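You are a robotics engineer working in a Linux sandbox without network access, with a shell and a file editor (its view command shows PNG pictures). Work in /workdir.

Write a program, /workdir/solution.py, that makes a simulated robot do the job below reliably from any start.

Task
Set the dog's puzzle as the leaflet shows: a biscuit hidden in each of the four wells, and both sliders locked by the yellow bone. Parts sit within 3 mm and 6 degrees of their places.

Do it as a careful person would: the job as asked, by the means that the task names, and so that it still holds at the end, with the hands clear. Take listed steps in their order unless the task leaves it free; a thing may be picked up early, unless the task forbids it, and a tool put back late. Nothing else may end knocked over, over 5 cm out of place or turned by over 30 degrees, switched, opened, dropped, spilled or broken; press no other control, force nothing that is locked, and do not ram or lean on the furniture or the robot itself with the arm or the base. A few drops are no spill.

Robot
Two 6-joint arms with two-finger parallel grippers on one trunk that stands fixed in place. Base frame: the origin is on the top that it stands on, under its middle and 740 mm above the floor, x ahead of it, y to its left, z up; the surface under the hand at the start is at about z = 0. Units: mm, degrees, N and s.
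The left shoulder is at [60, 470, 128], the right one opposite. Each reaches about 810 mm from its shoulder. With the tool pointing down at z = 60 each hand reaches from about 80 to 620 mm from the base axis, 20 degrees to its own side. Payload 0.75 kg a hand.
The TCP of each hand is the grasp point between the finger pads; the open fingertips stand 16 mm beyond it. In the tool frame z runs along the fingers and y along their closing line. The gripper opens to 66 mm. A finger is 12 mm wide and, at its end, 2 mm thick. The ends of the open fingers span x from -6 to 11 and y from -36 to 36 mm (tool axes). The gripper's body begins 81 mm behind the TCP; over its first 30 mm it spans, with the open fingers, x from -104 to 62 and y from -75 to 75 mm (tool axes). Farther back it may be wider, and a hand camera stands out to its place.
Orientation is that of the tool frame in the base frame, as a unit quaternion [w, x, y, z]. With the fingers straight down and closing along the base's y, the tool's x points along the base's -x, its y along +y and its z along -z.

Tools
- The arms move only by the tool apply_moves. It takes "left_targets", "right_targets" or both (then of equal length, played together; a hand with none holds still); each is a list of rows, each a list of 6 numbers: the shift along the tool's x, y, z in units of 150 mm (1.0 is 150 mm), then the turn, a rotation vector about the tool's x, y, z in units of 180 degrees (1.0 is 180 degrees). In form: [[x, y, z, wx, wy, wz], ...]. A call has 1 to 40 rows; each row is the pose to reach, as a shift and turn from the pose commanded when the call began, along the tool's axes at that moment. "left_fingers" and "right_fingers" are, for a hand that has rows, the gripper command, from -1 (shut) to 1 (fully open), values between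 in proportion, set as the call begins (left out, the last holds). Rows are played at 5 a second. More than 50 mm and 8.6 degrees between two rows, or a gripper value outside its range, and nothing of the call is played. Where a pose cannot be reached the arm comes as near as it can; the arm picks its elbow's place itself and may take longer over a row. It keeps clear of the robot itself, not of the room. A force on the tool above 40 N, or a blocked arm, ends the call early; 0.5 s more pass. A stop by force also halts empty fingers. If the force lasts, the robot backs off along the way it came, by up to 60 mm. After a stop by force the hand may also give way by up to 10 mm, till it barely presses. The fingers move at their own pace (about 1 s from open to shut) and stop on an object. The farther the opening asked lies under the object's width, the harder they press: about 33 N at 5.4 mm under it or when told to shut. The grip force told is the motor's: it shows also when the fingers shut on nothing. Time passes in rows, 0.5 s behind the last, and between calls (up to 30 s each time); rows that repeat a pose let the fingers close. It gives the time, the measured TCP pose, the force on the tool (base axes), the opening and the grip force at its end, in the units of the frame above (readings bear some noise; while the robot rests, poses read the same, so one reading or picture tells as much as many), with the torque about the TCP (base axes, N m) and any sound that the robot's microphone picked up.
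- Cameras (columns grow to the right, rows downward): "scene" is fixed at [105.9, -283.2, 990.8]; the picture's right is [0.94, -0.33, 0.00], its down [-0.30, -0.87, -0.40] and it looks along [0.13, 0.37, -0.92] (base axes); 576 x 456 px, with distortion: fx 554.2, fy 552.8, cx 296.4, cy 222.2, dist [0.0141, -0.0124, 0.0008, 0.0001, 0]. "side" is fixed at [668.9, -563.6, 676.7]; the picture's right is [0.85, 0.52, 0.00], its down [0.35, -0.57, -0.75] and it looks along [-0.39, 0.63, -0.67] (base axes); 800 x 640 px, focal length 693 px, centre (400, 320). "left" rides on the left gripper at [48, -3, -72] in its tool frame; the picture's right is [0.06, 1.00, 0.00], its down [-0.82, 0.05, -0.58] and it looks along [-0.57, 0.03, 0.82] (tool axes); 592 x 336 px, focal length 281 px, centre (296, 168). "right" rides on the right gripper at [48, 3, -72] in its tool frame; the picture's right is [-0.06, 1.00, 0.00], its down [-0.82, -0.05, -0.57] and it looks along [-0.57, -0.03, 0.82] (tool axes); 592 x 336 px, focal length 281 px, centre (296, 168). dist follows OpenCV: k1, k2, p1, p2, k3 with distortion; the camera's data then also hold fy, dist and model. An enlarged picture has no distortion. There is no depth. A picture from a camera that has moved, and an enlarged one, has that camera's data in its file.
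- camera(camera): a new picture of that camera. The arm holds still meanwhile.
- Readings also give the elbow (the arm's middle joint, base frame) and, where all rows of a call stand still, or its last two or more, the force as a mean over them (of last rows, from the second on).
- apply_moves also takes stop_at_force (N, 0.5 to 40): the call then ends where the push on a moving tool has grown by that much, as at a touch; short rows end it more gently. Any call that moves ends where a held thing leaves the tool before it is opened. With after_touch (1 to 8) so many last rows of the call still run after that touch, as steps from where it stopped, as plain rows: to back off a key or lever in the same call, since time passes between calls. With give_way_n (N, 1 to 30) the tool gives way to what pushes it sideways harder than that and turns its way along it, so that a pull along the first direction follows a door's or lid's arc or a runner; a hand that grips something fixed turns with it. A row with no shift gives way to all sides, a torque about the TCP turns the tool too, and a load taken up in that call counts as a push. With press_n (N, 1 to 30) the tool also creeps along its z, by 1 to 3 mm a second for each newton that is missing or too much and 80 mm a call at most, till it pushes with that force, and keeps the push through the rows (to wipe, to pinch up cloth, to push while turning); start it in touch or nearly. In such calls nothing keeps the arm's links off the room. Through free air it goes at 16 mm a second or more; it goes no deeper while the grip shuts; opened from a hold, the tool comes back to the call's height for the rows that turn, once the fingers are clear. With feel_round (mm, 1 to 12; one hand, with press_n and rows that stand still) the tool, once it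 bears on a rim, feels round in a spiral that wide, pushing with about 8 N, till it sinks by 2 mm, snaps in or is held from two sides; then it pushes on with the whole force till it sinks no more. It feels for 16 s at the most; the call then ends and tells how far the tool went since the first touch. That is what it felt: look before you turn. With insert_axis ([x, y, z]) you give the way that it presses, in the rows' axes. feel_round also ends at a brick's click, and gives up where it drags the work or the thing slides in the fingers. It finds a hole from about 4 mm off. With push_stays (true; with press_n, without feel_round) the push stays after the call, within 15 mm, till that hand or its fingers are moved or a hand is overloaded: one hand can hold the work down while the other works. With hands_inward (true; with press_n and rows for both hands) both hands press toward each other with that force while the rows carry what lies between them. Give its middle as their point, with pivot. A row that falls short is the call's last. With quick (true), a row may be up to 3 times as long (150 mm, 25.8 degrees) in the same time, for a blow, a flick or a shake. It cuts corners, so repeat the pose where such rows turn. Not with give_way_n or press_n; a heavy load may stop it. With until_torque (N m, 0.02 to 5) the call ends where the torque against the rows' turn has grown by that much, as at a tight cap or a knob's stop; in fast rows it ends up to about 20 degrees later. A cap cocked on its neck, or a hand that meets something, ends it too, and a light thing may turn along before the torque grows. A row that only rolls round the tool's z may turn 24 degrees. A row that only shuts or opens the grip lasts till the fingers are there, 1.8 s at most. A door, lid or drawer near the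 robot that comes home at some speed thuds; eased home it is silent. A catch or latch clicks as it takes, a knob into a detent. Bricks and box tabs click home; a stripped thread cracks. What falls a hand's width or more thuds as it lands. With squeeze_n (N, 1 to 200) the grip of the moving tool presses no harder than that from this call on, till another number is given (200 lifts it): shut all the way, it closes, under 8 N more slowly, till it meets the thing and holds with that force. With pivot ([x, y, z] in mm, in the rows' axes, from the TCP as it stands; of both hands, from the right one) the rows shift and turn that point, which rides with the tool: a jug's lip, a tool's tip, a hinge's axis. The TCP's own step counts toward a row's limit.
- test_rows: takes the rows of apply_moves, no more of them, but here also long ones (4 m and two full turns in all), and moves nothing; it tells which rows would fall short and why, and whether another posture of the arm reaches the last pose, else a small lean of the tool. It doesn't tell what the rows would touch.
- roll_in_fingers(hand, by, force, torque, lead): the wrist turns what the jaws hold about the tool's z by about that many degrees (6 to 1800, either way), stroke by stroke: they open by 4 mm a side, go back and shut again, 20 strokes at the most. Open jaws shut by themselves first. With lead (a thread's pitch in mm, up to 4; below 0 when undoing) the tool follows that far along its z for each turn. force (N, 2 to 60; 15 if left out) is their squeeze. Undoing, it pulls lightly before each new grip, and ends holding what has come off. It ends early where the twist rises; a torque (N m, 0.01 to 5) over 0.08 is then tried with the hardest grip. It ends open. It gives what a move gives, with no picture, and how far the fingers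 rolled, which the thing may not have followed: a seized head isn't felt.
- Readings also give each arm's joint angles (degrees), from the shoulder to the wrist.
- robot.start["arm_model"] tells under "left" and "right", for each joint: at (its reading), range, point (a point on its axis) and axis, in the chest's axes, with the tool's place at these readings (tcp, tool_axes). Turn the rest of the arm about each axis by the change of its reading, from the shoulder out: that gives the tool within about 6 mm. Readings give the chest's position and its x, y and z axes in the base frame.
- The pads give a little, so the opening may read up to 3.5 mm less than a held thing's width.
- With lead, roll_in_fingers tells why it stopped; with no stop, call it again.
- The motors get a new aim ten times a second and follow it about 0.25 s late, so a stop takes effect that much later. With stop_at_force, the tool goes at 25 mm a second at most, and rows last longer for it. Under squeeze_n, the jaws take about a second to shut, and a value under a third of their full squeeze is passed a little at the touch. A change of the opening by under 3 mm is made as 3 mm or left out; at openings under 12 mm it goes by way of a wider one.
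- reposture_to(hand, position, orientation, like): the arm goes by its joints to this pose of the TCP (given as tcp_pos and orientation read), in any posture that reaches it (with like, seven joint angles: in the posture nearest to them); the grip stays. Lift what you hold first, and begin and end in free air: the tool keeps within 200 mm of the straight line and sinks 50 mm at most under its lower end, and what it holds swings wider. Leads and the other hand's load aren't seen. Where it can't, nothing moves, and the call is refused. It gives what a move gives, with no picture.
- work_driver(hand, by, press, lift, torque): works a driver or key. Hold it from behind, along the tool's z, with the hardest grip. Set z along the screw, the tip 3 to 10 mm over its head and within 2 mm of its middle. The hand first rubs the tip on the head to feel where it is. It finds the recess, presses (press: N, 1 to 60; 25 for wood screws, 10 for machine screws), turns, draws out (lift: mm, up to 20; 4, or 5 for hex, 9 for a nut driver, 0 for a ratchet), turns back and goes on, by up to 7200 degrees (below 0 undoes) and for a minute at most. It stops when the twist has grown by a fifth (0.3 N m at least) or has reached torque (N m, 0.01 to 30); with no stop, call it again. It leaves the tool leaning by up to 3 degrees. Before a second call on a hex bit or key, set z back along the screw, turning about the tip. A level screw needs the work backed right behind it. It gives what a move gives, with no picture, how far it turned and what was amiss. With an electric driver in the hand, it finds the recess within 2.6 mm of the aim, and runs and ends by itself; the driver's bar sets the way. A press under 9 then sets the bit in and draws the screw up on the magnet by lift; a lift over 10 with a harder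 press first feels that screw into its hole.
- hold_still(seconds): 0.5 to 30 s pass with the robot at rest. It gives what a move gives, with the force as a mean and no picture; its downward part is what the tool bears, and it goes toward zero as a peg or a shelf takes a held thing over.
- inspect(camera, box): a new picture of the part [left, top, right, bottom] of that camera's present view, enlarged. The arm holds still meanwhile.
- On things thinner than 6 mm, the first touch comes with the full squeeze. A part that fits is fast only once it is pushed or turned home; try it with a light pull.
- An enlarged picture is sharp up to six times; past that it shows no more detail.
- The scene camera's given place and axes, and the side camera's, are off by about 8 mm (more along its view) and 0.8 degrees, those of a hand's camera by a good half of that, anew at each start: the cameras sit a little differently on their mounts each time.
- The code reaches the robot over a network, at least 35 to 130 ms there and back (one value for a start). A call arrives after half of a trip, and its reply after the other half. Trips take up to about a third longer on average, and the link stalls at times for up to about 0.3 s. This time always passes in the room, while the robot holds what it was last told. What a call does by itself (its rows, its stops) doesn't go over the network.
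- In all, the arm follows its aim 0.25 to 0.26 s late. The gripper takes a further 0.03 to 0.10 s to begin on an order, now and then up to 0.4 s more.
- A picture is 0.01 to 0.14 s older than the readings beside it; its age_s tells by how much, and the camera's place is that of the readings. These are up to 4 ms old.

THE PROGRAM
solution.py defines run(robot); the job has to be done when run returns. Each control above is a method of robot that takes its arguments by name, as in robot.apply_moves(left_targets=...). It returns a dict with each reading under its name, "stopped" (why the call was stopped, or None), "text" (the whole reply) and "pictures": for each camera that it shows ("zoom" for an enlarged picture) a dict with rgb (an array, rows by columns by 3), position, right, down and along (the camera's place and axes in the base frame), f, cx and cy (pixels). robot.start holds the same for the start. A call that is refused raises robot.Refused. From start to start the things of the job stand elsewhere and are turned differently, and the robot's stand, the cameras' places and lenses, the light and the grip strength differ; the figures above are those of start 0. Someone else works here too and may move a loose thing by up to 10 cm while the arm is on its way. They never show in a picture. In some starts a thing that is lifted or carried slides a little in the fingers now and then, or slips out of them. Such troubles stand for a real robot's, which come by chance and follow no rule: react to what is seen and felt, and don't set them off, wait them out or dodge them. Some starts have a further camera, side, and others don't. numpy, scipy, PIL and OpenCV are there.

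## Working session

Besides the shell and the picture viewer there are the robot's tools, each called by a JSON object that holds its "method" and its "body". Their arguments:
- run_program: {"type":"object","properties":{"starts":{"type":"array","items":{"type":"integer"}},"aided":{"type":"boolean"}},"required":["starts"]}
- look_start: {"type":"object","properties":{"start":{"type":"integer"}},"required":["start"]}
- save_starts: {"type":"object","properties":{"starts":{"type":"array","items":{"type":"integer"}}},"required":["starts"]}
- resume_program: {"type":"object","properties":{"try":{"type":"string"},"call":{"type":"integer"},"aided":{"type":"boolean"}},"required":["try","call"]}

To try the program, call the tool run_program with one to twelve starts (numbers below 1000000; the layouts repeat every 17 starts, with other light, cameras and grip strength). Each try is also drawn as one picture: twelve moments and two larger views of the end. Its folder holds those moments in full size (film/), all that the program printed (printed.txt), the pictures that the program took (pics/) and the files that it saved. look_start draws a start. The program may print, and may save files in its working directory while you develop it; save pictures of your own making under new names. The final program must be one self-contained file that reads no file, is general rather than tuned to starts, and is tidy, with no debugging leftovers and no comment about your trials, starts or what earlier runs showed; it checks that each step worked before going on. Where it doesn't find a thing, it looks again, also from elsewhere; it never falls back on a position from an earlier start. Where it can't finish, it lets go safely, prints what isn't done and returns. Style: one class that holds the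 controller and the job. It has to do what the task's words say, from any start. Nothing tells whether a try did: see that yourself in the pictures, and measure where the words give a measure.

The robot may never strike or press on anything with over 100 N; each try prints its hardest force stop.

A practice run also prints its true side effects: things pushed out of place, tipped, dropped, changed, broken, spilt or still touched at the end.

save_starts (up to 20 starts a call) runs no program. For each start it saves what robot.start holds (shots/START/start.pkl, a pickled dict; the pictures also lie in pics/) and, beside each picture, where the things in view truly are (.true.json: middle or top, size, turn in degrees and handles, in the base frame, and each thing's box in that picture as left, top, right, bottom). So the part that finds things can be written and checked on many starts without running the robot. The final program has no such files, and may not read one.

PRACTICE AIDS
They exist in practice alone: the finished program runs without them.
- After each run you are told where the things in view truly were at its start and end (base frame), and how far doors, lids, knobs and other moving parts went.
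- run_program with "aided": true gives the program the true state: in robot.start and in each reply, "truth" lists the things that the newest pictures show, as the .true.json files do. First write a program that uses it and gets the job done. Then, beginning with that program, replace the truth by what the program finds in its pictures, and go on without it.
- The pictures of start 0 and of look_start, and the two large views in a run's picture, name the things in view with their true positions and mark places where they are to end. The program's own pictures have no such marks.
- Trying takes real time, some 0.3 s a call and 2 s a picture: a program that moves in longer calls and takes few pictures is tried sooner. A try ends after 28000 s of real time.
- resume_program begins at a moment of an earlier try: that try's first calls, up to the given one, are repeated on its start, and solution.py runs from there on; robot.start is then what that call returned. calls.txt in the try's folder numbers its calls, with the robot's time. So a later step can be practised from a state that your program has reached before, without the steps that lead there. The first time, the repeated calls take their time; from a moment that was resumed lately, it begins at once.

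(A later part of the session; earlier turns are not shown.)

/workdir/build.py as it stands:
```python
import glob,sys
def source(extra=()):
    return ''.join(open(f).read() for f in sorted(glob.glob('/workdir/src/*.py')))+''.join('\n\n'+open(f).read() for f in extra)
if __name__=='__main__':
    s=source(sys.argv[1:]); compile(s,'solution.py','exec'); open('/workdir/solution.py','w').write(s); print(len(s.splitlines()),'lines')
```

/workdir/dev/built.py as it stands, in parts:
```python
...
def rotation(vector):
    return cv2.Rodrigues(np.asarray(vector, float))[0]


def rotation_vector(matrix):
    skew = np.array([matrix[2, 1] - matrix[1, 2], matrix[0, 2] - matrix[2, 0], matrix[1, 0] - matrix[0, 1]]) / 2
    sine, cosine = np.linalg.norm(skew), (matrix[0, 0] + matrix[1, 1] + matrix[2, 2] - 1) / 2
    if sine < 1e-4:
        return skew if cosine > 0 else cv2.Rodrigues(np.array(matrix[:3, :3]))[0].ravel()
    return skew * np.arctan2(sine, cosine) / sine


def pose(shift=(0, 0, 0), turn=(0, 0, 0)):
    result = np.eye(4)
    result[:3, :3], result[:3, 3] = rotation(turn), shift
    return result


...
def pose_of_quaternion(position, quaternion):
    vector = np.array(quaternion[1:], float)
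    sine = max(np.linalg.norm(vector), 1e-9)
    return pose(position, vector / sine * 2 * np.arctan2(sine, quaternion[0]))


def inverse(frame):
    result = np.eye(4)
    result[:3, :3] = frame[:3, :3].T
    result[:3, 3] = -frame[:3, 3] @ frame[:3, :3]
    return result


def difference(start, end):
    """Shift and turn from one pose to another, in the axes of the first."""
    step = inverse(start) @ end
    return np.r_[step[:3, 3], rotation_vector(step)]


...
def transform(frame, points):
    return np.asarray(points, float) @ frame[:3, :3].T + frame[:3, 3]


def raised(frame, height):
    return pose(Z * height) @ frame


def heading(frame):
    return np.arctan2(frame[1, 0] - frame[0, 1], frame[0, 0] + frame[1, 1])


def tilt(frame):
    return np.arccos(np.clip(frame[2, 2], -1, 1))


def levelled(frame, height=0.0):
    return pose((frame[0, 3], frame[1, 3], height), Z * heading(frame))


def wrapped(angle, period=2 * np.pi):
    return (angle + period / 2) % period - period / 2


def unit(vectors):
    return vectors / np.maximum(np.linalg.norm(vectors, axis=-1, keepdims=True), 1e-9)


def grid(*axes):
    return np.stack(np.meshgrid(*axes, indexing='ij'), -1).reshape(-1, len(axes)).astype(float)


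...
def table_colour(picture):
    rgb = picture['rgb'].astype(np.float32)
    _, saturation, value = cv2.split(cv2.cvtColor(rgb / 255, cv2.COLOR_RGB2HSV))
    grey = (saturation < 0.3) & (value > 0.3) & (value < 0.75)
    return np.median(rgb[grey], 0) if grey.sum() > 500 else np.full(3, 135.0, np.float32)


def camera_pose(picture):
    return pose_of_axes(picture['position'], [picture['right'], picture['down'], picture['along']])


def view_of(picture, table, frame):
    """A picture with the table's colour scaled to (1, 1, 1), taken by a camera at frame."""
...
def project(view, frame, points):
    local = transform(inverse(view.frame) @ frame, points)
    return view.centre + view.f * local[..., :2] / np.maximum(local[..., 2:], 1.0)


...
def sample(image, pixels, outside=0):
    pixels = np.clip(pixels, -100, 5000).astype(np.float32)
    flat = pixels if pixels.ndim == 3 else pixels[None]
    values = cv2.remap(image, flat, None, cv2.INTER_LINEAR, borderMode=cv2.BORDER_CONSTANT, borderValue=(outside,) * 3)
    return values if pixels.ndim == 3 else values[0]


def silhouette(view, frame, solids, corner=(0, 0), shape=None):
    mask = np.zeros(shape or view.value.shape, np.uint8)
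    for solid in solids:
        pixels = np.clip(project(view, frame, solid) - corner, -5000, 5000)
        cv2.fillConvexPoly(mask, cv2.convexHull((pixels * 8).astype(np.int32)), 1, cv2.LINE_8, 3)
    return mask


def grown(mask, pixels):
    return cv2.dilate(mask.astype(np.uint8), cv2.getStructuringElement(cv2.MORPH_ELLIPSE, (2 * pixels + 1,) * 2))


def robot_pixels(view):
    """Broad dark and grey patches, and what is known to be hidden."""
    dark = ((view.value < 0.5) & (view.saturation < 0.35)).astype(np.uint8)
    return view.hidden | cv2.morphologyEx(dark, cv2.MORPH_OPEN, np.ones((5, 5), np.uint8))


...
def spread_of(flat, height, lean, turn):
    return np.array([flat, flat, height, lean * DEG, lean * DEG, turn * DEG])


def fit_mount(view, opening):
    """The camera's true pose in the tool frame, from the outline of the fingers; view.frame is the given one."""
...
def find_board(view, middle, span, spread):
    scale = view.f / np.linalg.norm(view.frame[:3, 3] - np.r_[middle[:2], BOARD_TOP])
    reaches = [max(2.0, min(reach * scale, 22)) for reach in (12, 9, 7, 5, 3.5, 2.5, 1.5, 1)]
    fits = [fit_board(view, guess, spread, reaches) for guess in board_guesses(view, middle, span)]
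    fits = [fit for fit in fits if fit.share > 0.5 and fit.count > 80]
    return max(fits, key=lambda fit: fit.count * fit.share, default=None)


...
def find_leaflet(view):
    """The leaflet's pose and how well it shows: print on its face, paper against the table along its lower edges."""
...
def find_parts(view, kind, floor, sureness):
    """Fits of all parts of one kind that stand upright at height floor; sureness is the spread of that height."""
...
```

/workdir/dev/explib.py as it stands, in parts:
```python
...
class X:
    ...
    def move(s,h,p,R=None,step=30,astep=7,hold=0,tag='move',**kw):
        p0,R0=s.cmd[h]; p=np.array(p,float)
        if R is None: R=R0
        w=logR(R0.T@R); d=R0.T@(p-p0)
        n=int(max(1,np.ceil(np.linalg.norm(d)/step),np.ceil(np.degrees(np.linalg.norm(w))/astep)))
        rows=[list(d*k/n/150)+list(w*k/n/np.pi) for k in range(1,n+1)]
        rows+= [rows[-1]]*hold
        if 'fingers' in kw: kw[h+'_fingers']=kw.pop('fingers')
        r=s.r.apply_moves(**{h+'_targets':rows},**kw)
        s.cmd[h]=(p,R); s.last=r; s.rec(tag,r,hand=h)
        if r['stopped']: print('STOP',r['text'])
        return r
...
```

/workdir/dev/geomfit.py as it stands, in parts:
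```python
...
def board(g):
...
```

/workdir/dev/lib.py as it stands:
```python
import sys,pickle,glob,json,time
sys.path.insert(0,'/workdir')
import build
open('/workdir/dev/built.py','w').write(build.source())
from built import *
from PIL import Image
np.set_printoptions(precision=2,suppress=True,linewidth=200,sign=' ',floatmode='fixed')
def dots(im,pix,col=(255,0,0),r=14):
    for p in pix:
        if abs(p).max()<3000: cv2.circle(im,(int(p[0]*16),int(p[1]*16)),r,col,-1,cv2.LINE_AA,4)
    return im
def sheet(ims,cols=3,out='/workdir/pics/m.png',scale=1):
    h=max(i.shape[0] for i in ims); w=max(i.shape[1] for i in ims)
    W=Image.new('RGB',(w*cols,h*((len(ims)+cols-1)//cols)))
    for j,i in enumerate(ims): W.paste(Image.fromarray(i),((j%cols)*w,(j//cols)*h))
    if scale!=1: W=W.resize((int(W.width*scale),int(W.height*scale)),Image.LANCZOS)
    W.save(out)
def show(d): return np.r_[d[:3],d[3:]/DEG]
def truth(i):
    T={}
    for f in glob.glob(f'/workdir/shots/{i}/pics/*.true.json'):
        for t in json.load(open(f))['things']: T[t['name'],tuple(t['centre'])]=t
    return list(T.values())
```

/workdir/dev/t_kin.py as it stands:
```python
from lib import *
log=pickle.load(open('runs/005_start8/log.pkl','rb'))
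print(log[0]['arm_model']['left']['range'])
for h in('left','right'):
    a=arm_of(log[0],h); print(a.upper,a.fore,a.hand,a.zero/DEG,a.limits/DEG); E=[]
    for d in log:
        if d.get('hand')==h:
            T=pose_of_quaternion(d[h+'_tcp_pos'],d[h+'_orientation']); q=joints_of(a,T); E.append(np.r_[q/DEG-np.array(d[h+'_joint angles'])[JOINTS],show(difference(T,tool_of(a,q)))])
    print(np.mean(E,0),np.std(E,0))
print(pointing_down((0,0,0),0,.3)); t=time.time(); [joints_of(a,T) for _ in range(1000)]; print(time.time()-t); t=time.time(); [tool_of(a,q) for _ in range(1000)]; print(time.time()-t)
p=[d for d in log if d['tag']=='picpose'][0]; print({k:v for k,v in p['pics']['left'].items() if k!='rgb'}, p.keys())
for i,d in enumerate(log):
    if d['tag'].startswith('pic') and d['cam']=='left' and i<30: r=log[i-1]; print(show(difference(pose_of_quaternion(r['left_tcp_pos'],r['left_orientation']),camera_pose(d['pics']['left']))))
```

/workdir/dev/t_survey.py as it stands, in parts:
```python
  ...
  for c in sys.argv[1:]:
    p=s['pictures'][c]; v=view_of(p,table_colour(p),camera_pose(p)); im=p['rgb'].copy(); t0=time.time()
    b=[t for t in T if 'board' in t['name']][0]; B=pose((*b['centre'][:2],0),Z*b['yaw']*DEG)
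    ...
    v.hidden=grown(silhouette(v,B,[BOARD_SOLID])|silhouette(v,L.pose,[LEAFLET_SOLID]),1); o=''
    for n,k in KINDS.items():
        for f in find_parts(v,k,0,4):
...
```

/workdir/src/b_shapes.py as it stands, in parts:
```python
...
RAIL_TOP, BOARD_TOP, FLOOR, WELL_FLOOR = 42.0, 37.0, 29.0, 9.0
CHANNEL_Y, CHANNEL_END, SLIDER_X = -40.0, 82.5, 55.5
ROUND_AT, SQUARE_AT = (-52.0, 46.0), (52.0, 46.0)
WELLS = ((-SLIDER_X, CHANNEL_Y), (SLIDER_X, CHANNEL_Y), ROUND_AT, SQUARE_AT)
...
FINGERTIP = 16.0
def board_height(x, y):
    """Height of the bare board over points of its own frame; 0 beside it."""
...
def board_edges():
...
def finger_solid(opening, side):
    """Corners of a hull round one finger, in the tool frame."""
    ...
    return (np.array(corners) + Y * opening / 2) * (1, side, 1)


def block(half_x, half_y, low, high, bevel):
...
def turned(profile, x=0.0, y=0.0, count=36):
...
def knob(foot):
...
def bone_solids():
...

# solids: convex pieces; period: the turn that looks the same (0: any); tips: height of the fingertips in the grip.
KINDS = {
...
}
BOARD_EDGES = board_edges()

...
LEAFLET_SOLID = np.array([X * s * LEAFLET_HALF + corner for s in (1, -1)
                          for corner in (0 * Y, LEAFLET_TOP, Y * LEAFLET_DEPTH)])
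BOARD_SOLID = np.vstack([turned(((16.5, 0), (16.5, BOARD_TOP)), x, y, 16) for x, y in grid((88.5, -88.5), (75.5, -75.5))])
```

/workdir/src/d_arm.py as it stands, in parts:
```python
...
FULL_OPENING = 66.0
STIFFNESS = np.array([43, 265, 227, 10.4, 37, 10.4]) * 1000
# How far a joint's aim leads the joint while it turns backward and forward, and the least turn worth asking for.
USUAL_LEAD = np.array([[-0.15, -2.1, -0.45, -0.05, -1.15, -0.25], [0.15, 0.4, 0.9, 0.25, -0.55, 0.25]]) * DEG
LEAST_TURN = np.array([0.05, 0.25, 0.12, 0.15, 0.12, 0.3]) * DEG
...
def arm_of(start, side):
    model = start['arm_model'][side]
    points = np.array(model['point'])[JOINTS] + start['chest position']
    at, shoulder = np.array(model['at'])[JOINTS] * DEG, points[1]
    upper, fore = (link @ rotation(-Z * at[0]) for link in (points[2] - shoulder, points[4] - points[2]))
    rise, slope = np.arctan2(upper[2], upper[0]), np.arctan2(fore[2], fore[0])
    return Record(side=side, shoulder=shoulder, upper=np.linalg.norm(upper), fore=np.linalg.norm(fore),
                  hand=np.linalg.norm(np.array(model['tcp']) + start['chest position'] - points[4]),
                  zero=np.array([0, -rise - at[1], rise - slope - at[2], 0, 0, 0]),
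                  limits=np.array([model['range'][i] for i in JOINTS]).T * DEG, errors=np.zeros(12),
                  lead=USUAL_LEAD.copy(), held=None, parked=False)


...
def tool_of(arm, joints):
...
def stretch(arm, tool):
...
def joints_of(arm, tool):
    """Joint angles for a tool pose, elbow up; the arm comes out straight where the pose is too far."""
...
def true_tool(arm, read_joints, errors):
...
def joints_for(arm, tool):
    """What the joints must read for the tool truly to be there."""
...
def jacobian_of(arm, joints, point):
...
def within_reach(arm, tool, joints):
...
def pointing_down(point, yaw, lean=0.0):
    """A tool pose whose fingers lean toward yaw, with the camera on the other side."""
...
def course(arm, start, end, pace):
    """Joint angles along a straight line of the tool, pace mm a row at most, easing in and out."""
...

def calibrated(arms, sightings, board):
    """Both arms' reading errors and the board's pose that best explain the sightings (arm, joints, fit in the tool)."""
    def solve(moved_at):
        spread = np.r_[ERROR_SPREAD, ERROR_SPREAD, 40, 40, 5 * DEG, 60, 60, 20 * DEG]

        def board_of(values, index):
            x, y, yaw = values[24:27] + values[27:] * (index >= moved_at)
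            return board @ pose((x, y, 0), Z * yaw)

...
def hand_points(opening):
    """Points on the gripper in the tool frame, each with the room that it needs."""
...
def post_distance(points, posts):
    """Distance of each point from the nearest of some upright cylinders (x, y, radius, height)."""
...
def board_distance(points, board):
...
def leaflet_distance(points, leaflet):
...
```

```bash
cd /workdir && python3 - <<'E'
s=open('src/d_arm.py').read()
s=s.replace("""    upper, fore = (link @ rotation(-Z * at[0]) for link in (points[2] - shoulder, points[4] - points[2]))
    rise, slope = np.arctan2(upper[2], upper[0]), np.arctan2(fore[2], fore[0])
""","""    upper, fore, outward = points[2] - shoulder, points[4] - points[2], np.cross(model['axis'][1], Z)
    rise, slope = np.arctan2(upper[2], upper @ outward), np.arctan2(fore[2], fore @ outward)
""")
s=s.replace("[[-0.15, -2.1, -0.45, -0.05, -1.15, -0.25], [0.15, 0.4, 0.9, 0.25, -0.55, 0.25]]","[[-0.12, -2.1, -0.45, -0.15, -1.15, -0.2], [0.12, 0.4, 0.9, 0.15, -0.55, 0.2]]")
open('src/d_arm.py','w').write(s)
s=open('src/b_shapes.py').read()
a=s.index("# solids: convex pieces"); b=s.index("BOARD_EDGES = board_edges()")
new='''# solids: convex pieces; posts: (radius, height) of cylinders round it; period: the turn that looks the same (0: any);
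# tips: height of the fingertips in the grip; hue: its range of hues; tint: the mix of colours that shows it best.
BISCUIT = Record(name='biscuit', count=4, height=15.5, radius=13.5, period=0, tips=7.5, squeeze=6,
                 solids=[turned(((11.6, 0), (12.8, 1.3), (13.35, 5.5), (13.35, 9.8), (12.8, 14), (11.6, 15.3)))],
                 posts=((13.5, 16),), hue=(17, 35), tint=(1, 0, -1))
SLIDER = Record(name='slider', count=2, height=35, radius=36, period=np.pi, tips=20, squeeze=200,
                solids=[block(26, 25, 0, 6.9, 1), block(26, 17.9, 6.9, 12.9, 1)] + knob(13),
                posts=((35, 13), (11, 35)), hue=(195, 240), tint=(-1, 0, 1))
BONE = Record(name='bone', count=1, height=34, radius=37.5, period=np.pi, tips=20, squeeze=200, solids=bone_solids(),
              posts=((36, 14), (26, 34)), hue=(37, 62), tint=(0, 1, -1))
ROUND_COVER = Record(name='round cover', count=1, height=52, radius=25, period=0, tips=37, squeeze=200,
                     solids=[turned(((25, 0), (25, 11.7), (16.2, 29.8)), count=48)] + knob(29.8),
                     posts=((25, 20), (20, 30), (11, 52)), hue=(-14, 11), tint=(1, -1, 0))
SQUARE_COVER = Record(name='square cover', count=1, height=40, radius=32.5, period=np.pi / 2, tips=25, squeeze=200,
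                      solids=[block(23, 23, 0, 17.9, 1.2)] + knob(17.9),
                      posts=((31, 18), (11, 40)), hue=(90, 155), tint=(-1, 1, 0))
KINDS = (BISCUIT, SLIDER, BONE, ROUND_COVER, SQUARE_COVER)
'''
s=s[:a]+new+s[b:]
s+='''

def thickness(kind, yaw):
    """What the fingers span when they take a part at this yaw of the hand; None where they get no hold."""
    if kind is not BONE:
        return 26.5 if kind is BISCUIT else 21.0
    return 12.0 if abs(np.sin(yaw)) < 0.01 else 50.4 if abs(np.cos(yaw)) < 0.01 else None
'''
open('src/b_shapes.py','w').write(s)
E
sed -i 's/for n,k in KINDS.items():/for n,k in [(k.name,k) for k in KINDS]:/' dev/t_survey.py
cat > src/e_control.py <<'E'


# ---------------------------------------------------------------- the controller and the job

YAWS = np.arange(24) * 15 * DEG
LEANS = np.array([0, 10, -10, 20, -20, 30]) * DEG
SLANT, ASIDE = 7 * DEG, 3.5
CRUISE = 68.0


class PuzzleSetter:
    """A step that meets with a setback raises RuntimeError; the hand then lets go and the step begins anew."""

    def __init__(self, robot):
        self.robot = robot
        self.arms = [arm_of(robot.start, side) for side in ('left', 'right')]
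        self.cameras = {name: Record(table=table_colour(picture), frame=camera_pose(picture))
                        for name, picture in robot.start['pictures'].items() if name in ('scene', 'side')}
        self.board = self.leaflet = None
        self.loose, self.placed = [], []
        for arm in self.arms:
            arm.table = table_colour(robot.start['pictures'][arm.side])
            self.take_readings(arm, robot.start)
            arm.aim = arm.joints + USUAL_LEAD.mean(0)

    # ------------------------------------------------------------ moving

    def take_readings(self, arm, reply):
        arm.opening = reply[arm.side + '_width']
        self.locate(arm, pose_of_quaternion(reply[arm.side + '_tcp_pos'], reply[arm.side + '_orientation']))

    def locate(self, arm, read):
        arm.joints = joints_of(arm, read)
        arm.tool = true_tool(arm, arm.joints, arm.errors)

    def send(self, arm, aims, **options):
        """Plays joint aims as rows."""
        steps, before = [], arm.aim
        for aim in aims:
            gap = difference(tool_of(arm, before), tool_of(arm, aim))
            count = 1 + int(max(np.linalg.norm(gap[:3]) / 46, np.linalg.norm(gap[3:]) / (8 * DEG)))
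            steps += [before + (aim - before) * (i + 1) / count for i in range(count)]
            before = aim
        for first in range(0, len(steps), 40):
            batch, start = steps[first:first + 40], tool_of(arm, arm.aim)
            rows = [(difference(start, tool_of(arm, aim)) / np.repeat((150, np.pi), 3)).tolist() for aim in batch]
            reply = self.robot.apply_moves(**{arm.side + '_targets': rows}, **options)
            self.take_readings(arm, reply)
            arm.aim, arm.parked = batch[-1], False
            if reply['stopped']:
                arm.aim = arm.joints.copy()
                raise RuntimeError(f'the {arm.side} hand was stopped: {reply["stopped"]}')

    def set_fingers(self, arm, opening, squeeze=200):
        command = float(np.clip(2 * opening / FULL_OPENING - 1, -1, 1))
        self.send(arm, [arm.aim], squeeze_n=squeeze, **{arm.side + '_fingers': command})
        for _ in range(4):
            before = arm.opening
            if abs(before - opening) < 1.5:
                break
            self.send(arm, [arm.aim])
            if abs(arm.opening - before) < 0.3:
                break

    def follow(self, arm, path, force=None):
        """Takes the joints along a path, aiming ahead of each by what its friction needs; force is for work in touch."""
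        path, joints = np.array(path), np.arange(6)
        moving = abs(path - arm.joints).max(0) > LEAST_TURN
        forward, before, aims, push = path[-1] > arm.joints, arm.joints, [], 0
        if force is not None:
            push = force @ jacobian_of(arm, path[-1], tool_of(arm, path[-1])[:3, 3])[:3] / STIFFNESS
            moving |= abs(push) > LEAST_TURN
        for point in path:
            forward = np.where(abs(point - before) > 0.1 * LEAST_TURN, point > before, forward)
            aims.append(np.where(moving, point + arm.lead[forward.astype(int), joints] + push, arm.aim))
            before = point
        self.send(arm, aims + aims[-1:])
        if force is None:
            change = np.clip(arm.aim - arm.joints - arm.lead[forward.astype(int), joints], -DEG, DEG) * moving
            arm.lead += change * np.where(np.array([~forward, forward]), 0.8, 0.3)
            arm.lead[1] = np.maximum(arm.lead[1], arm.lead[0] + 0.5 * (USUAL_LEAD[1] - USUAL_LEAD[0]))

    def glide(self, arm, tool, pace=25.0, force=None):
        goal = joints_for(arm, tool)
        if stretch(arm, tool) > 0.992 or abs(goal[5] - arm.joints[5]) > np.pi or (abs(goal) > 174 * DEG).any():
            raise RuntimeError(f'the {arm.side} hand cannot reach that far')
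        self.follow(arm, course(arm, arm.joints, goal, pace), force)

    def settle(self, arm, tool, flat, height, point=FINGERTIP * Z):
        """Brings a point of the tool to within flat and height of its place, sparing the sticky shoulder if it can."""
        goal = transform(tool, point)
        for _ in range(8):
            here = transform(arm.tool, point)
            miss = np.r_[goal - here, rotation_vector(tool[:3, :3] @ arm.tool[:3, :3].T)]
            if np.hypot(miss[0], miss[1]) < flat and abs(miss[2]) < height and np.linalg.norm(miss[3:]) < 1.5 * DEG:
                return True
            if np.linalg.norm(miss[:3]) > 7 or np.linalg.norm(miss[3:]) > 2.5 * DEG:
                self.glide(arm, tool, 10)
                continue
            weights = np.array([1, 1, 0.6, 40, 40, 60])
            slopes = np.vstack([jacobian_of(arm, arm.joints, here) * weights[:, None], np.diag([3, 120, 15, 8, 5, 3])])
            turn = np.linalg.lstsq(slopes, np.r_[miss * weights, np.zeros(6)], rcond=None)[0]
            self.follow(arm, [arm.joints + turn / 2, arm.joints + turn])
        return False

    def room(self, arm, tool, opening, ignore=None):
        """By how much the gripper and its load clear everything but the ignored part, beyond what they need."""
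        local = hand_points(opening)
        if arm.held:
            load = transform(arm.held.grip, turned(((arm.held.kind.radius, 0),), count=8))
            local = np.vstack([local, np.c_[load, np.full(len(load), 2)]])
        points = transform(tool, local[:, :3])
        posts = [(0, 0, 50, 60), (0, 0, 36, 400)]
        posts += [(*other.shoulder[:2], *size) for other in self.arms for size in ((105, 25), (78, 190))]
        things = [(part.kind, part.pose) for part in self.loose if part is not ignore]
        things += [(part.kind, self.board @ part.pose) for part in self.placed if part is not ignore]
        posts += [(*at[:2, 3], radius, at[2, 3] + height) for kind, at in things for radius, height in kind.posts]
        distance = np.minimum(post_distance(points, np.array(posts)), points[:, 2] + 12 * (local[:, 3] < 4))
        if self.board is not None and not (ignore is not None and any(ignore is part for part in self.placed)):
            distance = np.minimum(distance, board_distance(points, self.board))
        if self.leaflet:
            distance = np.minimum(distance, leaflet_distance(points, self.leaflet.pose))
        return (distance - local[:, 3]).min()

    def depth(self, arm, tool):
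        """How far below the TCP the fingertips or their load reach."""
        points = transform(arm.held.grip, np.vstack(arm.held.kind.solids)) if arm.held else FINGERTIP * Z[None]
        return tool[2, 3] - transform(tool, points)[:, 2].min()

    def rise(self, arm, height):
        """Goes straight up till nothing of the hand or its load is lower than height."""
        lift = height + self.depth(arm, arm.tool) - arm.tool[2, 3]
        if lift > 6:
            tool = raised(arm.tool, lift)
            while stretch(arm, tool) > 0.98:
                tool[:2, 3] -= 3 * unit(tool[:2, 3] - arm.shoulder[:2])
            self.glide(arm, tool, 18)

    def travel(self, arm, tool):
        """Goes over everything to a pose in free air, by way of the middle of the arm's range if need be."""
        for other in self.arms:
            if other is not arm and not other.parked and arm.parked is not None:
                self.park(other)
        self.rise(arm, CRUISE + 25 * (board_distance(arm.tool[None, :3, 3] * (1, 1, 0), self.board)[0] < 30)
                  if self.board is not None else CRUISE)
        start, end, pace = arm.joints, joints_for(arm, tool), 28 if arm.held else 40
        routes = [[]]
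        for lift in (25, 50):
            routes.append([joints_for(arm, raised(frame, lift)) for frame in (arm.tool, tool)
                           if stretch(arm, raised(frame, lift)) < 0.975])
        for radius, height, share in grid((400, 300), (150, 210), (0.5, 0.2, 0.8)):
            bearing = -(start[0] + share * (end[0] - start[0]))
            point = np.r_[arm.shoulder[:2] + radius * np.array([np.cos(bearing), np.sin(bearing)]), height]
            middle = joints_for(arm, pointing_down(point, bearing))
            routes.append([np.r_[middle[:5], joints[5]] for joints in (start, end)])
        best, need = None, min(self.room(arm, arm.tool, arm.opening), self.room(arm, tool, arm.opening), 12) - 2
        for route in routes:
            stops = [start] + route + [end]
            path = [joints for a, b in zip(stops, stops[1:]) for joints in course(arm, a, b, pace)]
            room = min(self.room(arm, true_tool(arm, joints, arm.errors), arm.opening) for joints in path)
            if best is None or room > best[0]:
                best = (room, path)
            if room >= need:
                break
        if best[0] < min(need, 0) - 5:
            raise RuntimeError(f'the {arm.side} hand finds no free way')
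        self.follow(arm, best[1])

    def park(self, arm, bearing=8 * DEG):
        bearing *= np.sign(arm.shoulder[1])
        point = arm.shoulder + (200 * np.cos(bearing), 200 * np.sin(bearing), 135)
        arm.parked = None
        self.travel(arm, pointing_down(point, bearing))
        arm.parked = True

    # ------------------------------------------------------------ looking

    def look(self, arm):
        picture = self.robot.camera(camera=arm.side)['pictures'][arm.side]
        self.locate(arm, camera_pose(picture) @ inverse(arm.given_mount))
        view = view_of(picture, arm.table, arm.tool @ arm.mount)
        view.hidden = silhouette(view, arm.tool, [finger_solid(arm.opening, side) for side in (1, -1)])
        return view

    def without(self, view, things):
        """The view with some things, each a pose and its solids, counted as hidden."""
        hidden = view.hidden.copy()
        for frame, solids in things:
            if min(transform(inverse(view.frame) @ frame, solid)[:, 2].max() for solid in solids) > 0:
                hidden |= grown(silhouette(view, frame, solids), 1)
        return Record(**{**vars(view), 'hidden': hidden})

    def on_board(self, but=None):
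        return [(self.board @ part.pose, part.kind.solids) for part in self.placed
                if part is not but and part.kind is not BISCUIT]

    def measure_mount(self, arm):
        self.set_fingers(arm, FULL_OPENING)
        self.send(arm, [arm.aim] * 3)
        picture = self.robot.camera(camera=arm.side)['pictures'][arm.side]
        arm.given_mount = inverse(tool_of(arm, arm.joints)) @ camera_pose(picture)
        fit = fit_mount(view_of(picture, arm.table, arm.given_mount), arm.opening)
        arm.mount = inverse(fit.pose) @ arm.given_mount
        return fit.share > 0.9

    def track_board(self, arm, view):
        """Updates the board's pose from a hand's view; tells whether the view shows it well enough."""
        load = [(arm.tool @ arm.held.grip, arm.held.kind.solids)] if arm.held else []
        for spread, reaches in ((spread_of(2, 0.7, 0.25, 1), (6, 4, 3, 2, 2)), (spread_of(8, 1, 0.3, 4), (20, 14, 9, 6, 4, 2, 2))):
            fit = fit_board(self.without(view, load + self.on_board()), levelled(self.board), spread, reaches)
            if fit.share > 0.8 and fit.count > 50:
                break
        else:
            fit = find_board(self.without(view, load), self.board[:3, 3], 120, spread_of(30, 1, 0.3, 8))
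            if not fit or fit.share < 0.75 or fit.count < 120:
                return False
        self.board = fit.pose
        return True

    def notice(self, view, sureness):
        """Updates the list of loose parts from a view."""
        fixed = [(self.board, [BOARD_SOLID])] + self.on_board()
        view = self.without(view, fixed + ([(self.leaflet.pose, [LEAFLET_SOLID])] if self.leaflet else []))
        bare = ((view.saturation < 0.2) & (robot_pixels(view) == 0)).astype(np.uint8)
        for kind in KINDS:
            seen = [Record(kind=kind, pose=fit.pose, view=view) for fit in find_parts(view, kind, 0, sureness)
                    if -150 < fit.pose[0, 3] < 800 and abs(fit.pose[1, 3]) < 650
                    and np.linalg.norm(fit.pose[:3, 3] - view.frame[:3, 3]) < 0.9 * view.f * kind.radius / 4]
            for part in [part for part in self.loose if part.kind is kind]:
                again = [other for other in seen if np.linalg.norm(other.pose[:2, 3] - part.pose[:2, 3]) < 22]
                if again:
                    part.pose, part.view = again[0].pose, view
                    seen.remove(again[0])
                elif sample(bare, project(view, part.pose, turned(((7, 8),), count=6))).all():
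                    self.forget(part)
            self.loose += seen
            mine = [part for part in self.loose if part.kind is kind]
            used = [part for part in self.placed + [arm.held for arm in self.arms] if part and part.kind is kind]
            for part in sorted(mine, key=lambda part: part.view is view)[:max(0, len(mine) + len(used) - kind.count)]:
                self.forget(part)

    def forget(self, part):
        self.loose = [other for other in self.loose if other is not part]

    def fixed_view(self, name):
        camera = self.cameras[name]
        return view_of(self.robot.camera(camera=name)['pictures'][name], camera.table, camera.frame)

    def survey(self, register=False):
        """Looks over the table with the arms parked; register sets the fixed cameras by the board as the hands saw it."""
        for arm in self.arms:
            if not arm.parked:
                self.park(arm)
        for name in sorted(self.cameras, reverse=True):
            camera, view = self.cameras[name], self.fixed_view(name)
            fit = find_board(view, np.array([280.0, 0.0]), 400, spread_of(30, 15, 1, 5))
            if fit and fit.count > 250:
                gap = difference(fit.pose, self.board) if register else np.full(6, np.inf)
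                if np.hypot(gap[0], gap[1]) > 50 or abs(gap[5]) > 4 * DEG:
                    self.board = levelled(fit.pose)
                view.frame = camera.frame = levelled(self.board) @ inverse(fit.pose) @ view.frame
            leaflet = find_leaflet(view)
            if leaflet.score > (0.9 * self.leaflet.score if self.leaflet else 0.65):
                self.leaflet = leaflet
            if self.board is not None:
                self.notice(view, 4)

    def viewpoint(self, arm, point, roll, distance, lean):
        """A free tool pose that brings a point into the clear part of the hand camera's view, or as near as may be."""
        bearing = np.arctan2(*(point - arm.shoulder)[1::-1])
        tool = pointing_down(point, bearing + roll, lean)
        tool = tool @ pose(-np.array([15, 0, distance]))
        for _ in range(40):
            if within_reach(arm, tool, joints_for(arm, tool)) and stretch(arm, tool) < 0.93 and \
                    self.room(arm, tool, FULL_OPENING) > 25:
                return tool
            tool[:3, 3] += 10 * unit(arm.shoulder + (250, 0, 80) - tool[:3, 3])
        return None

    def calibrate(self):
        """Finds the errors in both arms' readings by looking at the board from several sides."""
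        sightings, start = [], self.board
        for arm in self.arms:
            for roll, distance, lean in ((-70, 125, 5), (0, 170, 18), (70, 125, 5), (0, 110, -5), (-30, 150, 25)):
                if sum(other is arm for other, _, _ in sightings) >= 3:
                    break
                tool = self.viewpoint(arm, transform(self.board, BOARD_TOP * Z), roll * DEG, distance, lean * DEG)
                if tool is None:
                    continue
                self.travel(arm, tool)
                fit = find_board(self.look(arm), self.board[:3, 3], 130, spread_of(30, 15, 4, 8))
                if fit and fit.share > 0.8 and fit.count > 150:
                    fit.pose = inverse(arm.tool) @ fit.pose
                    sightings.append((arm, arm.joints, fit))
                    errors, self.board = calibrated(self.arms, sightings, start)
                    for each, own in zip(self.arms, errors):
                        each.errors = own
                        self.locate(each, tool_of(each, each.joints))

    def prepare(self):
        for arm in self.arms:
            self.park(arm)
            self.measure_mount(arm)
        self.survey()
        self.calibrate()
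        self.survey(register=True)
E
cat > src/f_job.py <<'E'

    # ------------------------------------------------------------ planning

    def strain(self, arm, tool, opening, ignore, lift):
        """How awkward a pose is to work in and to come down to from lift above; infinite where it can't be done."""
        above = raised(tool, lift)
        joints = joints_for(arm, tool)
        if not (within_reach(arm, tool, joints) and within_reach(arm, above, joints_for(arm, above))):
            return np.inf
        room = min(self.room(arm, frame, opening, ignore) for frame in (tool, above))
        if room < 0:
            return np.inf
        return ((max(0, stretch(arm, tool) - 0.8) / 0.06) ** 2 + (max(0, abs(joints[5]) - 120 * DEG) / (20 * DEG)) ** 2
                + (joints[3] / (40 * DEG)) ** 2 + (max(0, 8 - room) / 4) ** 2)

    def strains(self, arm, kind, frames, ignore, lift, gap):
        """The strain of handling a part at all of these poses, for each yaw and lean of the grip."""
        table = np.full((len(YAWS), len(LEANS)), np.inf)
        for i, j in np.ndindex(table.shape):
            if thickness(kind, YAWS[i]):
                opening, grip = min(thickness(kind, YAWS[i]) + gap, FULL_OPENING), grip_pose(kind, YAWS[i], LEANS[j])
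                table[i, j] = max(self.strain(arm, frame @ grip, opening, ignore, lift) for frame in frames)
        return table + (LEANS / (22 * DEG)) ** 2

    def strains_at_place(self, arm, kind, place):
        future = Record(kind=kind, pose=place.rest)
        self.placed.append(future)
        frames = [levelled(self.board) @ frame for frame in place.stops]
        table = self.strains(arm, kind, frames, future, 40, 8)
        self.placed.pop()
        if kind is BISCUIT:
            for i, j in np.ndindex(table.shape):
                table[i, j] += (release_height(place.rest, grip_pose(kind, YAWS[i], LEANS[j])) - FLOOR + 6) / 2
        return table

    def plan(self, kind, places):
        """The easiest way to get a loose part to one of the places: straight, or first to a spot between the arms."""
        parts = [part for part in self.loose if part.kind is kind]
        picks = [(arm, part, self.strains(arm, kind, [part.pose], part, 60, 24)) for arm in self.arms for part in parts]
        puts = [(arm, place, self.strains_at_place(arm, kind, place)) for arm in self.arms for place in places]
        shifts = range(0, len(YAWS), round(kind.period / YAWS[1]) or 1)
        options = [paired(arm, part, pick, place, put, shifts) for arm, part, pick in picks
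                   for other, place, put in puts if other is arm]
        best = min(options, key=lambda option: option.cost)
        if best.cost > 13:
            arm, part, pick = min(picks, key=lambda entry: entry[2].min())
            other, _, put = min(puts, key=lambda entry: entry[2].min())
            for spot in self.spots(arm, other, part):
                relay = paired(arm, part, pick, None, self.strains(arm, kind, [spot], part, 60, 16), range(len(YAWS)))
                relay.spot = spot
                relay.cost += put.min() + self.strains(other, kind, [spot], part, 60, 24).min() + 8
                best = min(best, relay, key=lambda option: option.cost)
        if best.cost == np.inf:
            raise RuntimeError(f'neither hand can bring a {kind.name} to its place')
        return best

    def spots(self, arm, other, part):
        """Free spots on the table that both arms reach with most ease."""
        points = np.c_[grid(np.arange(130, 480, 20), np.arange(-300, 301, 20))]
        points = np.c_[points, np.zeros(len(points))]
        posts = [(0, 0, 90, 100)] + [(*thing.pose[:2, 3], thing.kind.radius, 100) for thing in self.loose if thing is not part]
        room = np.minimum(post_distance(points, np.array(posts)), board_distance(points, self.board))
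        if self.leaflet:
            room = np.minimum(room, leaflet_distance(points, self.leaflet.pose) - 40)
        room -= part.kind.radius
        far = np.max([np.linalg.norm(points[:, :2] - each.shoulder[:2], axis=1) for each in (arm, other)], axis=0)
        cost = np.where(room > 12, np.maximum(far, 400) - 1.5 * np.minimum(room, 35), np.inf)
        return [pose(points[i]) for i in np.argsort(cost)[:9:3] if cost[i] < np.inf]

    # ------------------------------------------------------------ handling

    def refit(self, view, part, reach):
        """Fits a part that stands on the table once more, from close by."""
        fit = fit_part(view, part.kind, levelled(part.pose), spread_of(10, 0.8, 0.3, 10 if part.kind.period else 0.1), reach)
        if fit.share < 0.6 or fit.match < 0.7:
            raise RuntimeError(f'the {part.kind.name} is no longer where it was')
        part.pose = fit.pose

    def pick(self, plan):
        arm, part, kind = plan.arm, plan.part, plan.part.kind
        grip, planned = grip_pose(kind, plan.yaw, plan.lean), part.pose
        span = thickness(kind, plan.yaw)
        self.set_fingers(arm, FULL_OPENING)
        self.travel(arm, raised(planned @ grip, CRUISE + 12 - kind.tips))
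        view = self.look(arm)
        self.notice(view, 1.0)
        if not kind.period:
            part.pose = part.pose @ pose(turn=Z * (heading(planned) - heading(part.pose)))
        gap = difference(planned, part.pose)
        if not any(part is other for other in self.loose) or np.hypot(gap[0], gap[1]) > 20:
            raise RuntimeError(f'the {kind.name} has been moved')
        if kind.period:
            part.pose = part.pose @ pose(turn=-Z * kind.period * round(gap[5] / kind.period))
            if abs(wrapped(gap[5], kind.period)) > 15 * DEG:
                raise RuntimeError(f'the {kind.name} is turned otherwise')
        self.glide(arm, raised(part.pose @ grip, kind.height + 12 - kind.tips), 14)
        self.refit(self.look(arm), part, 5)
        self.set_fingers(arm, min(span + 24, FULL_OPENING))
        self.settle(arm, raised(part.pose @ grip, kind.height + 12 - kind.tips), 3, 6)
        self.glide(arm, part.pose @ grip, 7)
        self.refit(self.look(arm), part, 3)
        self.settle(arm, part.pose @ grip, 1.2, 1.3)
        self.set_fingers(arm, 0, kind.squeeze)
        if not span - 6 < arm.opening < span + 3:
            raise RuntimeError(f'the fingers missed the {kind.name}')
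        self.refit(self.look(arm), part, 3)
        self.forget(part)
        arm.held = Record(kind=kind, grip=inverse(arm.tool) @ part.pose, span=arm.opening)

    def check_grip(self, arm, view):
        """Sees how the part now sits in the fingers."""
        held = arm.held
        if arm.opening < held.span - 6:
            raise RuntimeError(f'the {held.kind.name} has slipped out')
        if held.kind is BISCUIT:
            return
        turn = 1 if held.kind.period else 0.01
        for spread, reach in ((spread_of(0.5, 0.5, 0.7, 0.7 * turn), 1), (spread_of(4, 4, 8, 8 * turn), 7)):
            fit = fit_part(view, held.kind, arm.tool @ held.grip, spread, reach)
            if fit.share > 0.8:
                held.grip = inverse(arm.tool) @ fit.pose
                return
        raise RuntimeError(f'the {held.kind.name} has shifted in the fingers')

    def holding(self, arm, frame):
        """The tool's pose that has its load at a pose in the board's frame."""
        return self.board @ frame @ inverse(arm.held.grip)

    def load_on_board(self, arm):
        return inverse(self.board) @ arm.tool @ arm.held.grip

    def align(self, arm, frame, flat, height):
        """Brings the load to a pose in the air over the board, by sight."""
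        for attempt in range(4):
            view = self.look(arm)
            self.check_grip(arm, view)
            before = self.board
            if not self.track_board(arm, view):
                raise RuntimeError('the board is out of sight')
            if np.linalg.norm(transform(before, frame[:3, 3]) - transform(self.board, frame[:3, 3])) > 15:
                raise RuntimeError('the board has been moved')
            miss = frame[:3, 3] - self.load_on_board(arm)[:3, 3]
            if attempt and np.hypot(miss[0], miss[1]) < 1.3 * flat and abs(miss[2]) < 1.3 * height:
                return
            self.settle(arm, self.holding(arm, frame), flat, height, arm.held.grip[:3, 3])

    def let_go(self, arm, gap):
        self.set_fingers(arm, arm.held.span + gap)
        arm.held = None

    def drop_biscuit(self, arm, well):
        low = release_height(well, inverse(inverse(well) @ well @ arm.held.grip))
        self.align(arm, raised(well, FLOOR + 6 - WELL_FLOOR), 1.0, 3)
        self.glide(arm, self.holding(arm, raised(well, low - WELL_FLOOR)), 4)
        self.settle(arm, self.holding(arm, raised(well, low - WELL_FLOOR)), 1.8, 1.5, arm.held.grip[:3, 3])
        self.let_go(arm, 6)

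    def insert(self, arm, goal):
        """Sets the load into its recess: lower edge first, slid against the wall, then laid flat."""
        kind = arm.held.kind
        ways = {SLIDER.name: [Y, -Y], ROUND_COVER.name: [rotation(Z * yaw) @ X for yaw in YAWS[::3]]}.get(
            kind.name, list(grid((1, -1), (1, -1), (0,))))
        rim = (RAIL_TOP if kind in (SLIDER, BONE) else BOARD_TOP) - FLOOR

        def slanted(way, shift, height, share=1.0):
            frame = pose(turn=np.cross(Z, unit(way)) * SLANT * share) @ goal
            frame[:3, 3] = goal[:3, 3] + way * shift + Z * height
            return frame

        def ease(way):
            tool = self.holding(arm, slanted(way, -ASIDE, rim + 8))
            joints = joints_for(arm, tool)
            return (not within_reach(arm, tool, joints)) + stretch(arm, tool) + 0.05 * tilt(tool @ pose(turn=X * np.pi))

        way = min(ways, key=ease)
        self.align(arm, slanted(way, -ASIDE, rim + 8), 1.0, 3)
        down = -3 * Z
        stages = [(np.full(3, -ASIDE), 6.5, 1), (np.full(3, 2.5), 5.5, 1), (np.full(3, 2.0), 3, 1), (np.full(3, 0.5), 0, 0)]
        if kind is BONE:
            stages = [(np.full(3, -ASIDE), 11.5, 1), (np.array([2.5, -ASIDE, 0]), 10.5, 1),
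                      (np.array([1.5, -ASIDE, 0]), 6.5, 1)] + stages[1:]
        for shift, height, share in stages:
            self.glide(arm, self.holding(arm, slanted(way, shift, height, share)), 4, down)
            self.trace(arm, goal, 'stage', way)
        at = self.load_on_board(arm)
        return abs(at[2, 3] - FLOOR) < 2.5 and tilt(at) < 4 * DEG

    def slide(self, arm, goal, rest):
        for beyond in (2.0, 4.0, 6.0):
            end = goal.copy()
            end[0, 3] = rest[0, 3] + np.sign(rest[0, 3]) * beyond
            self.glide(arm, self.holding(arm, end), 7, -1.5 * Z)
            view = self.look(arm)
            self.check_grip(arm, view)
            self.track_board(arm, view)
            self.trace(arm, end, 'slide', None)
            if abs(self.load_on_board(arm)[0, 3]) > SLIDER_X + 0.2:
                return

    def trace(self, arm, goal, tag, way):
        pass

    def bring(self, kind, places):
        plan = self.plan(kind, places)
        arm = plan.arm
        self.pick(plan)
        turn = pose(turn=Z * plan.turn)
        if plan.place is None:
            tool = plan.spot @ turn @ inverse(arm.held.grip)
            self.travel(arm, raised(tool, CRUISE))
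            self.check_grip(arm, self.look(arm))
            tool = plan.spot @ turn @ inverse(arm.held.grip)
            self.glide(arm, raised(tool, 10), 12)
            self.glide(arm, tool, 4, -2 * Z)
            self.loose.append(Record(kind=kind, pose=levelled(arm.tool @ arm.held.grip), view=None))
            self.let_go(arm, 16)
            return None
        goal = plan.place.stops[0] @ turn
        above = raised(goal, CRUISE + 5 - goal[2, 3])
        self.travel(arm, self.holding(arm, above))
        if kind is BISCUIT:
            self.drop_biscuit(arm, plan.place.rest @ turn)
        else:
            for _ in range(3):
                if self.insert(arm, goal):
                    break
                self.rise(arm, RAIL_TOP + 10)
            else:
                raise RuntimeError(f'the {kind.name} does not go in')
            if kind is SLIDER:
                self.slide(arm, goal, plan.place.rest)
            self.let_go(arm, 12)
        self.placed.append(Record(kind=kind, pose=plan.place.rest))
        self.rise(arm, CRUISE + 12)
        self.set_fingers(arm, FULL_OPENING)
        self.track_board(arm, self.look(arm))
        return plan.place

    def run(self):
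        self.prepare()
        wells = [Record(rest=pose((*at, WELL_FLOOR)), stops=[pose((*at, FLOOR - 5))]) for at in WELLS]
        gap = pose((0, CHANNEL_Y, FLOOR))
        steps = [(BISCUIT, wells)] * 4
        steps += [(SLIDER, [Record(rest=end, stops=[gap, end])]) for end in (pose((s * SLIDER_X, CHANNEL_Y, FLOOR)) for s in (-1, 1))]
        steps += [(kind, [Record(rest=at, stops=[at])]) for kind, at in
                  ((BONE, gap), (ROUND_COVER, pose((*ROUND_AT, FLOOR))), (SQUARE_COVER, pose((*SQUARE_AT, FLOOR))))]
        for kind, places in steps:
            for attempt in range(6):
                try:
                    if not any(part.kind is kind for part in self.loose):
                        self.survey()
                    place = self.bring(kind, places)
                except RuntimeError as setback:
                    print(setback)
                    if any(arm.held for arm in self.arms):
                        return
                    continue
                if place:
                    places[:] = [other for other in places if other is not place]
                    break
        for arm in self.arms:
            self.park(arm)


def grip_pose(kind, yaw, lean):
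    """The tool's pose in the frame of a part that it takes."""
    return pointing_down(Z * (kind.tips + 6), yaw, lean) @ pose((-1.5, 0, 6 - FINGERTIP))


def release_height(well, grip):
    """The least height of a biscuit's foot over its well at which the opened fingers clear the board."""
    local = np.array([(x, s * (16.3 + 1.6 + 0.463 * h), FINGERTIP - h) for s in (1, -1) for h in range(0, 15, 2)
                      for x in (7.7 + 0.192 * h, 2, -2.3 - 0.36 * h)])
    points = transform(levelled(well) @ grip, local)[:, None] + grid((1.5, -1.5), (1.5, -1.5), (0,))
    return (board_height(points[..., 0], points[..., 1]) + 2 - points[..., 2]).max()


def paired(arm, part, pick, place, put, shifts):
    """The best grip for taking a part and putting it down, turned by one of the shifts that leave it the same."""
    costs = np.array([pick + np.roll(put, -shift, axis=0) for shift in shifts])
    k, i, j = np.unravel_index(costs.argmin(), costs.shape)
    return Record(arm=arm, part=part, place=place, yaw=YAWS[i], lean=LEANS[j], turn=YAWS[shifts[k]], cost=costs.min())


def run(robot):
    PuzzleSetter(robot).run()
E
cat > dev/debug.py <<'E'
import pickle, traceback, time, functools
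_LOG=[]; _CALLS=[0]; _T=[0]; _TRUTH=[None]
def _f(v,n=1): return '['+' '.join(f'{x:.{n}f}' for x in np.ravel(v))+']'
def _show(d): return _f(np.r_[d[:3],d[3:]/DEG])
def _say(*a):
    _TXT.append(f'{_CALLS[0]:4d} {_T[0]:6.1f} '+' '.join(str(x) for x in a))
_TXT=[]
class _Proxy:
    def __init__(s,r): s._r=r; s.start=r.start; s.Refused=r.Refused; _TRUTH[0]=r.start.get('truth')
    def __getattr__(s,n):
        def call(**k):
            _CALLS[0]+=1; r=getattr(s._r,n)(**k); _T[0]=r.get('t',_T[0])
            if r.get('pictures') and r.get('truth'): _TRUTH[0]=r['truth']
            if r.get('stopped'): _say('STOPPED',r['stopped'],'|',r['text'][:600].replace('\n',' / '))
            return r
        return call
def _wrap(name,after=None,before=None):
    old=getattr(PuzzleSetter,name)
    def new(s,*a,**k):
        if before: before(s,*a,**k)
        try: r=old(s,*a,**k)
        except RuntimeError as e:
            if not hasattr(e,'said'): e.said=1; _say('SETBACK in',name,':',e)
            raise
        if after: after(s,r,*a,**k)
        return r
    setattr(PuzzleSetter,name,new)
def _trace(s,arm,goal,tag,way=None):
    at=s.load_on_board(arm); _say('   ',tag,'at',_f(at[:3,3]-goal[:3,3]),'rot',_f(rotation_vector(at[:3,:3]@goal[:3,:3].T)/DEG),'way',None if way is None else _f(way),'lead',_f((arm.aim-arm.joints)/DEG))
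PuzzleSetter.trace=_trace
def _keep(s,view,arm):
    _LOG.append(dict(call=_CALLS[0],side=arm.side,frame=view.frame,tool=arm.tool,opening=arm.opening,table=arm.table,board=s.board,held=arm.held and (arm.held.kind.name,arm.held.grip),placed=[(p.kind.name,p.pose) for p in s.placed],loose=[(p.kind.name,p.pose) for p in s.loose]))
_wrap('look',_keep)
_wrap('plan',lambda s,p,*a:_say('PLAN',p.part.kind.name,p.arm.side,_f(p.part.pose[:2,3],0),'->',_f((p.place.rest if p.place else p.spot)[:2,3],0),'RELAY'*(p.place is None),'yaw %.0f lean %.0f turn %.0f cost %.1f'%(p.yaw/DEG,p.lean/DEG,p.turn/DEG,p.cost)))
_wrap('pick',lambda s,r,p:_say('  picked span',p.arm.opening,'grip err',_show(difference(inverse(grip_pose(p.part.kind,p.yaw,p.lean)),p.arm.held.grip))))
_S=[0]
_wrap('settle',lambda s,r,arm,tool,flat,h,point=FINGERTIP*Z:_say('    settle',r,_CALLS[0]-_S[0],'calls miss',_f(transform(arm.tool,point)-transform(tool,point)),_f(rotation_vector(arm.tool[:3,:3]@tool[:3,:3].T)/DEG)),lambda *a,**k:_S.__setitem__(0,_CALLS[0]))
_wrap('glide',lambda s,r,arm,tool,pace=25,force=None:force is None and _say('      glide',pace,'miss',_f(transform(arm.tool,FINGERTIP*Z)-transform(tool,FINGERTIP*Z)),'stretch %.2f'%stretch(arm,tool)))
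_G=[0]
_wrap('check_grip',lambda s,r,arm,view:arm.held and _say('    grip change',_show(difference(_G[0],arm.held.grip)),arm.opening),lambda s,arm,view:_G.__setitem__(0,arm.held.grip))
_B=[0]
_wrap('track_board',lambda s,r,*a,**k:_say('    board',r,_show(difference(_B[0],s.board))),lambda s,*a,**k:_B.__setitem__(0,levelled(s.board)))
_wrap('calibrate',lambda s,r:[_say('CAL',a.side,_f(a.errors[:6]/DEG),_show(a.errors[6:])) for a in s.arms])
_wrap('survey',lambda s,r,**k:_say('SURVEY board',s.board is not None and _f([*s.board[:2,3],heading(s.board)/DEG]),'leaflet',s.leaflet and _f([*s.leaflet.pose[:2,3],heading(s.leaflet.pose)/DEG,s.leaflet.score]),[p.kind.name[:2]+_f(p.pose[:2,3],0) for p in s.loose]))
for _n in ('travel','align','insert','bring'):
    if hasattr(PuzzleSetter,_n): _wrap(_n)
_fp=fit_part
def fit_part(view,kind,start,spread,reach,prior=None):
    f=_fp(view,kind,start,spread,reach,prior)
    if spread[0]<30: _say('      fit',kind.name,'share %.2f n %d match %.2f seen %.2f'%(f.share,f.count,f.match,f.seen),_show(difference(start,f.pose)))
    return f
_fb=fit_board
def fit_board(view,start,spread,reaches):
    f=_fb(view,start,spread,reaches)
    if spread[0]<30: _say('      boardfit share %.2f n %d'%(f.share,f.count),_show(np.sqrt(np.diag(f.doubt))))
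    return f
_run=run
def run(robot):
    t=time.process_time()
    try: _run(_Proxy(robot))
    except Exception: print(traceback.format_exc()[-1500:])
    _say('END cpu %.0f'%(time.process_time()-t)); print(_TXT[-1])
    open('trace.txt','w').write('\n'.join(_TXT)+'\n'); pickle.dump(_LOG,open('looks.pkl','wb'))
E
python3 dev/t_kin.py | head -8; python3 build.py dev/debug.py
```

```text
[[-175.0, 175.0], [-104.0, 70.0], [0.0, 0.0], [2.0, 178.0], [-175.0, 175.0], [-105.0, 126.0], [-175.0, 175.0]]
305.91910695476344 300.0436968176469 199.81213676851561 [  0.00 -78.77 -11.22   0.00   0.00   0.00] [[-175.00 -104.00    2.00 -175.00 -105.00 -175.00]
 [ 175.00   70.00  178.00  175.00  126.00  175.00]]
[ 0.01 -0.02 -0.03  0.00  0.00  0.05  0.00 -0.00  0.00 -0.00 -0.00 -0.00] [ 0.06  0.12  0.24  0.06  0.14  0.08  0.00  0.00  0.00  0.00  0.00  0.00]
305.8687463602648 299.98434959177456 199.72345881242893 [  0.00 -78.76 -11.24   0.00   0.00   0.00] [[-175.00 -104.00    2.00 -175.00 -105.00 -175.00]
 [ 175.00   70.00  178.00  175.00  126.00  175.00]]
[-112.69   -0.00   -0.00    0.07    0.00  -13.26    0.00    0.00   -0.00   -0.00    0.00    0.00] [  50.57    0.05    0.05   13.43    0.08  118.36    0.00    0.00    0.00    0.00    0.00    0.00]
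[[-0.96  0.00  0.30  0.00]
1337 lines
```

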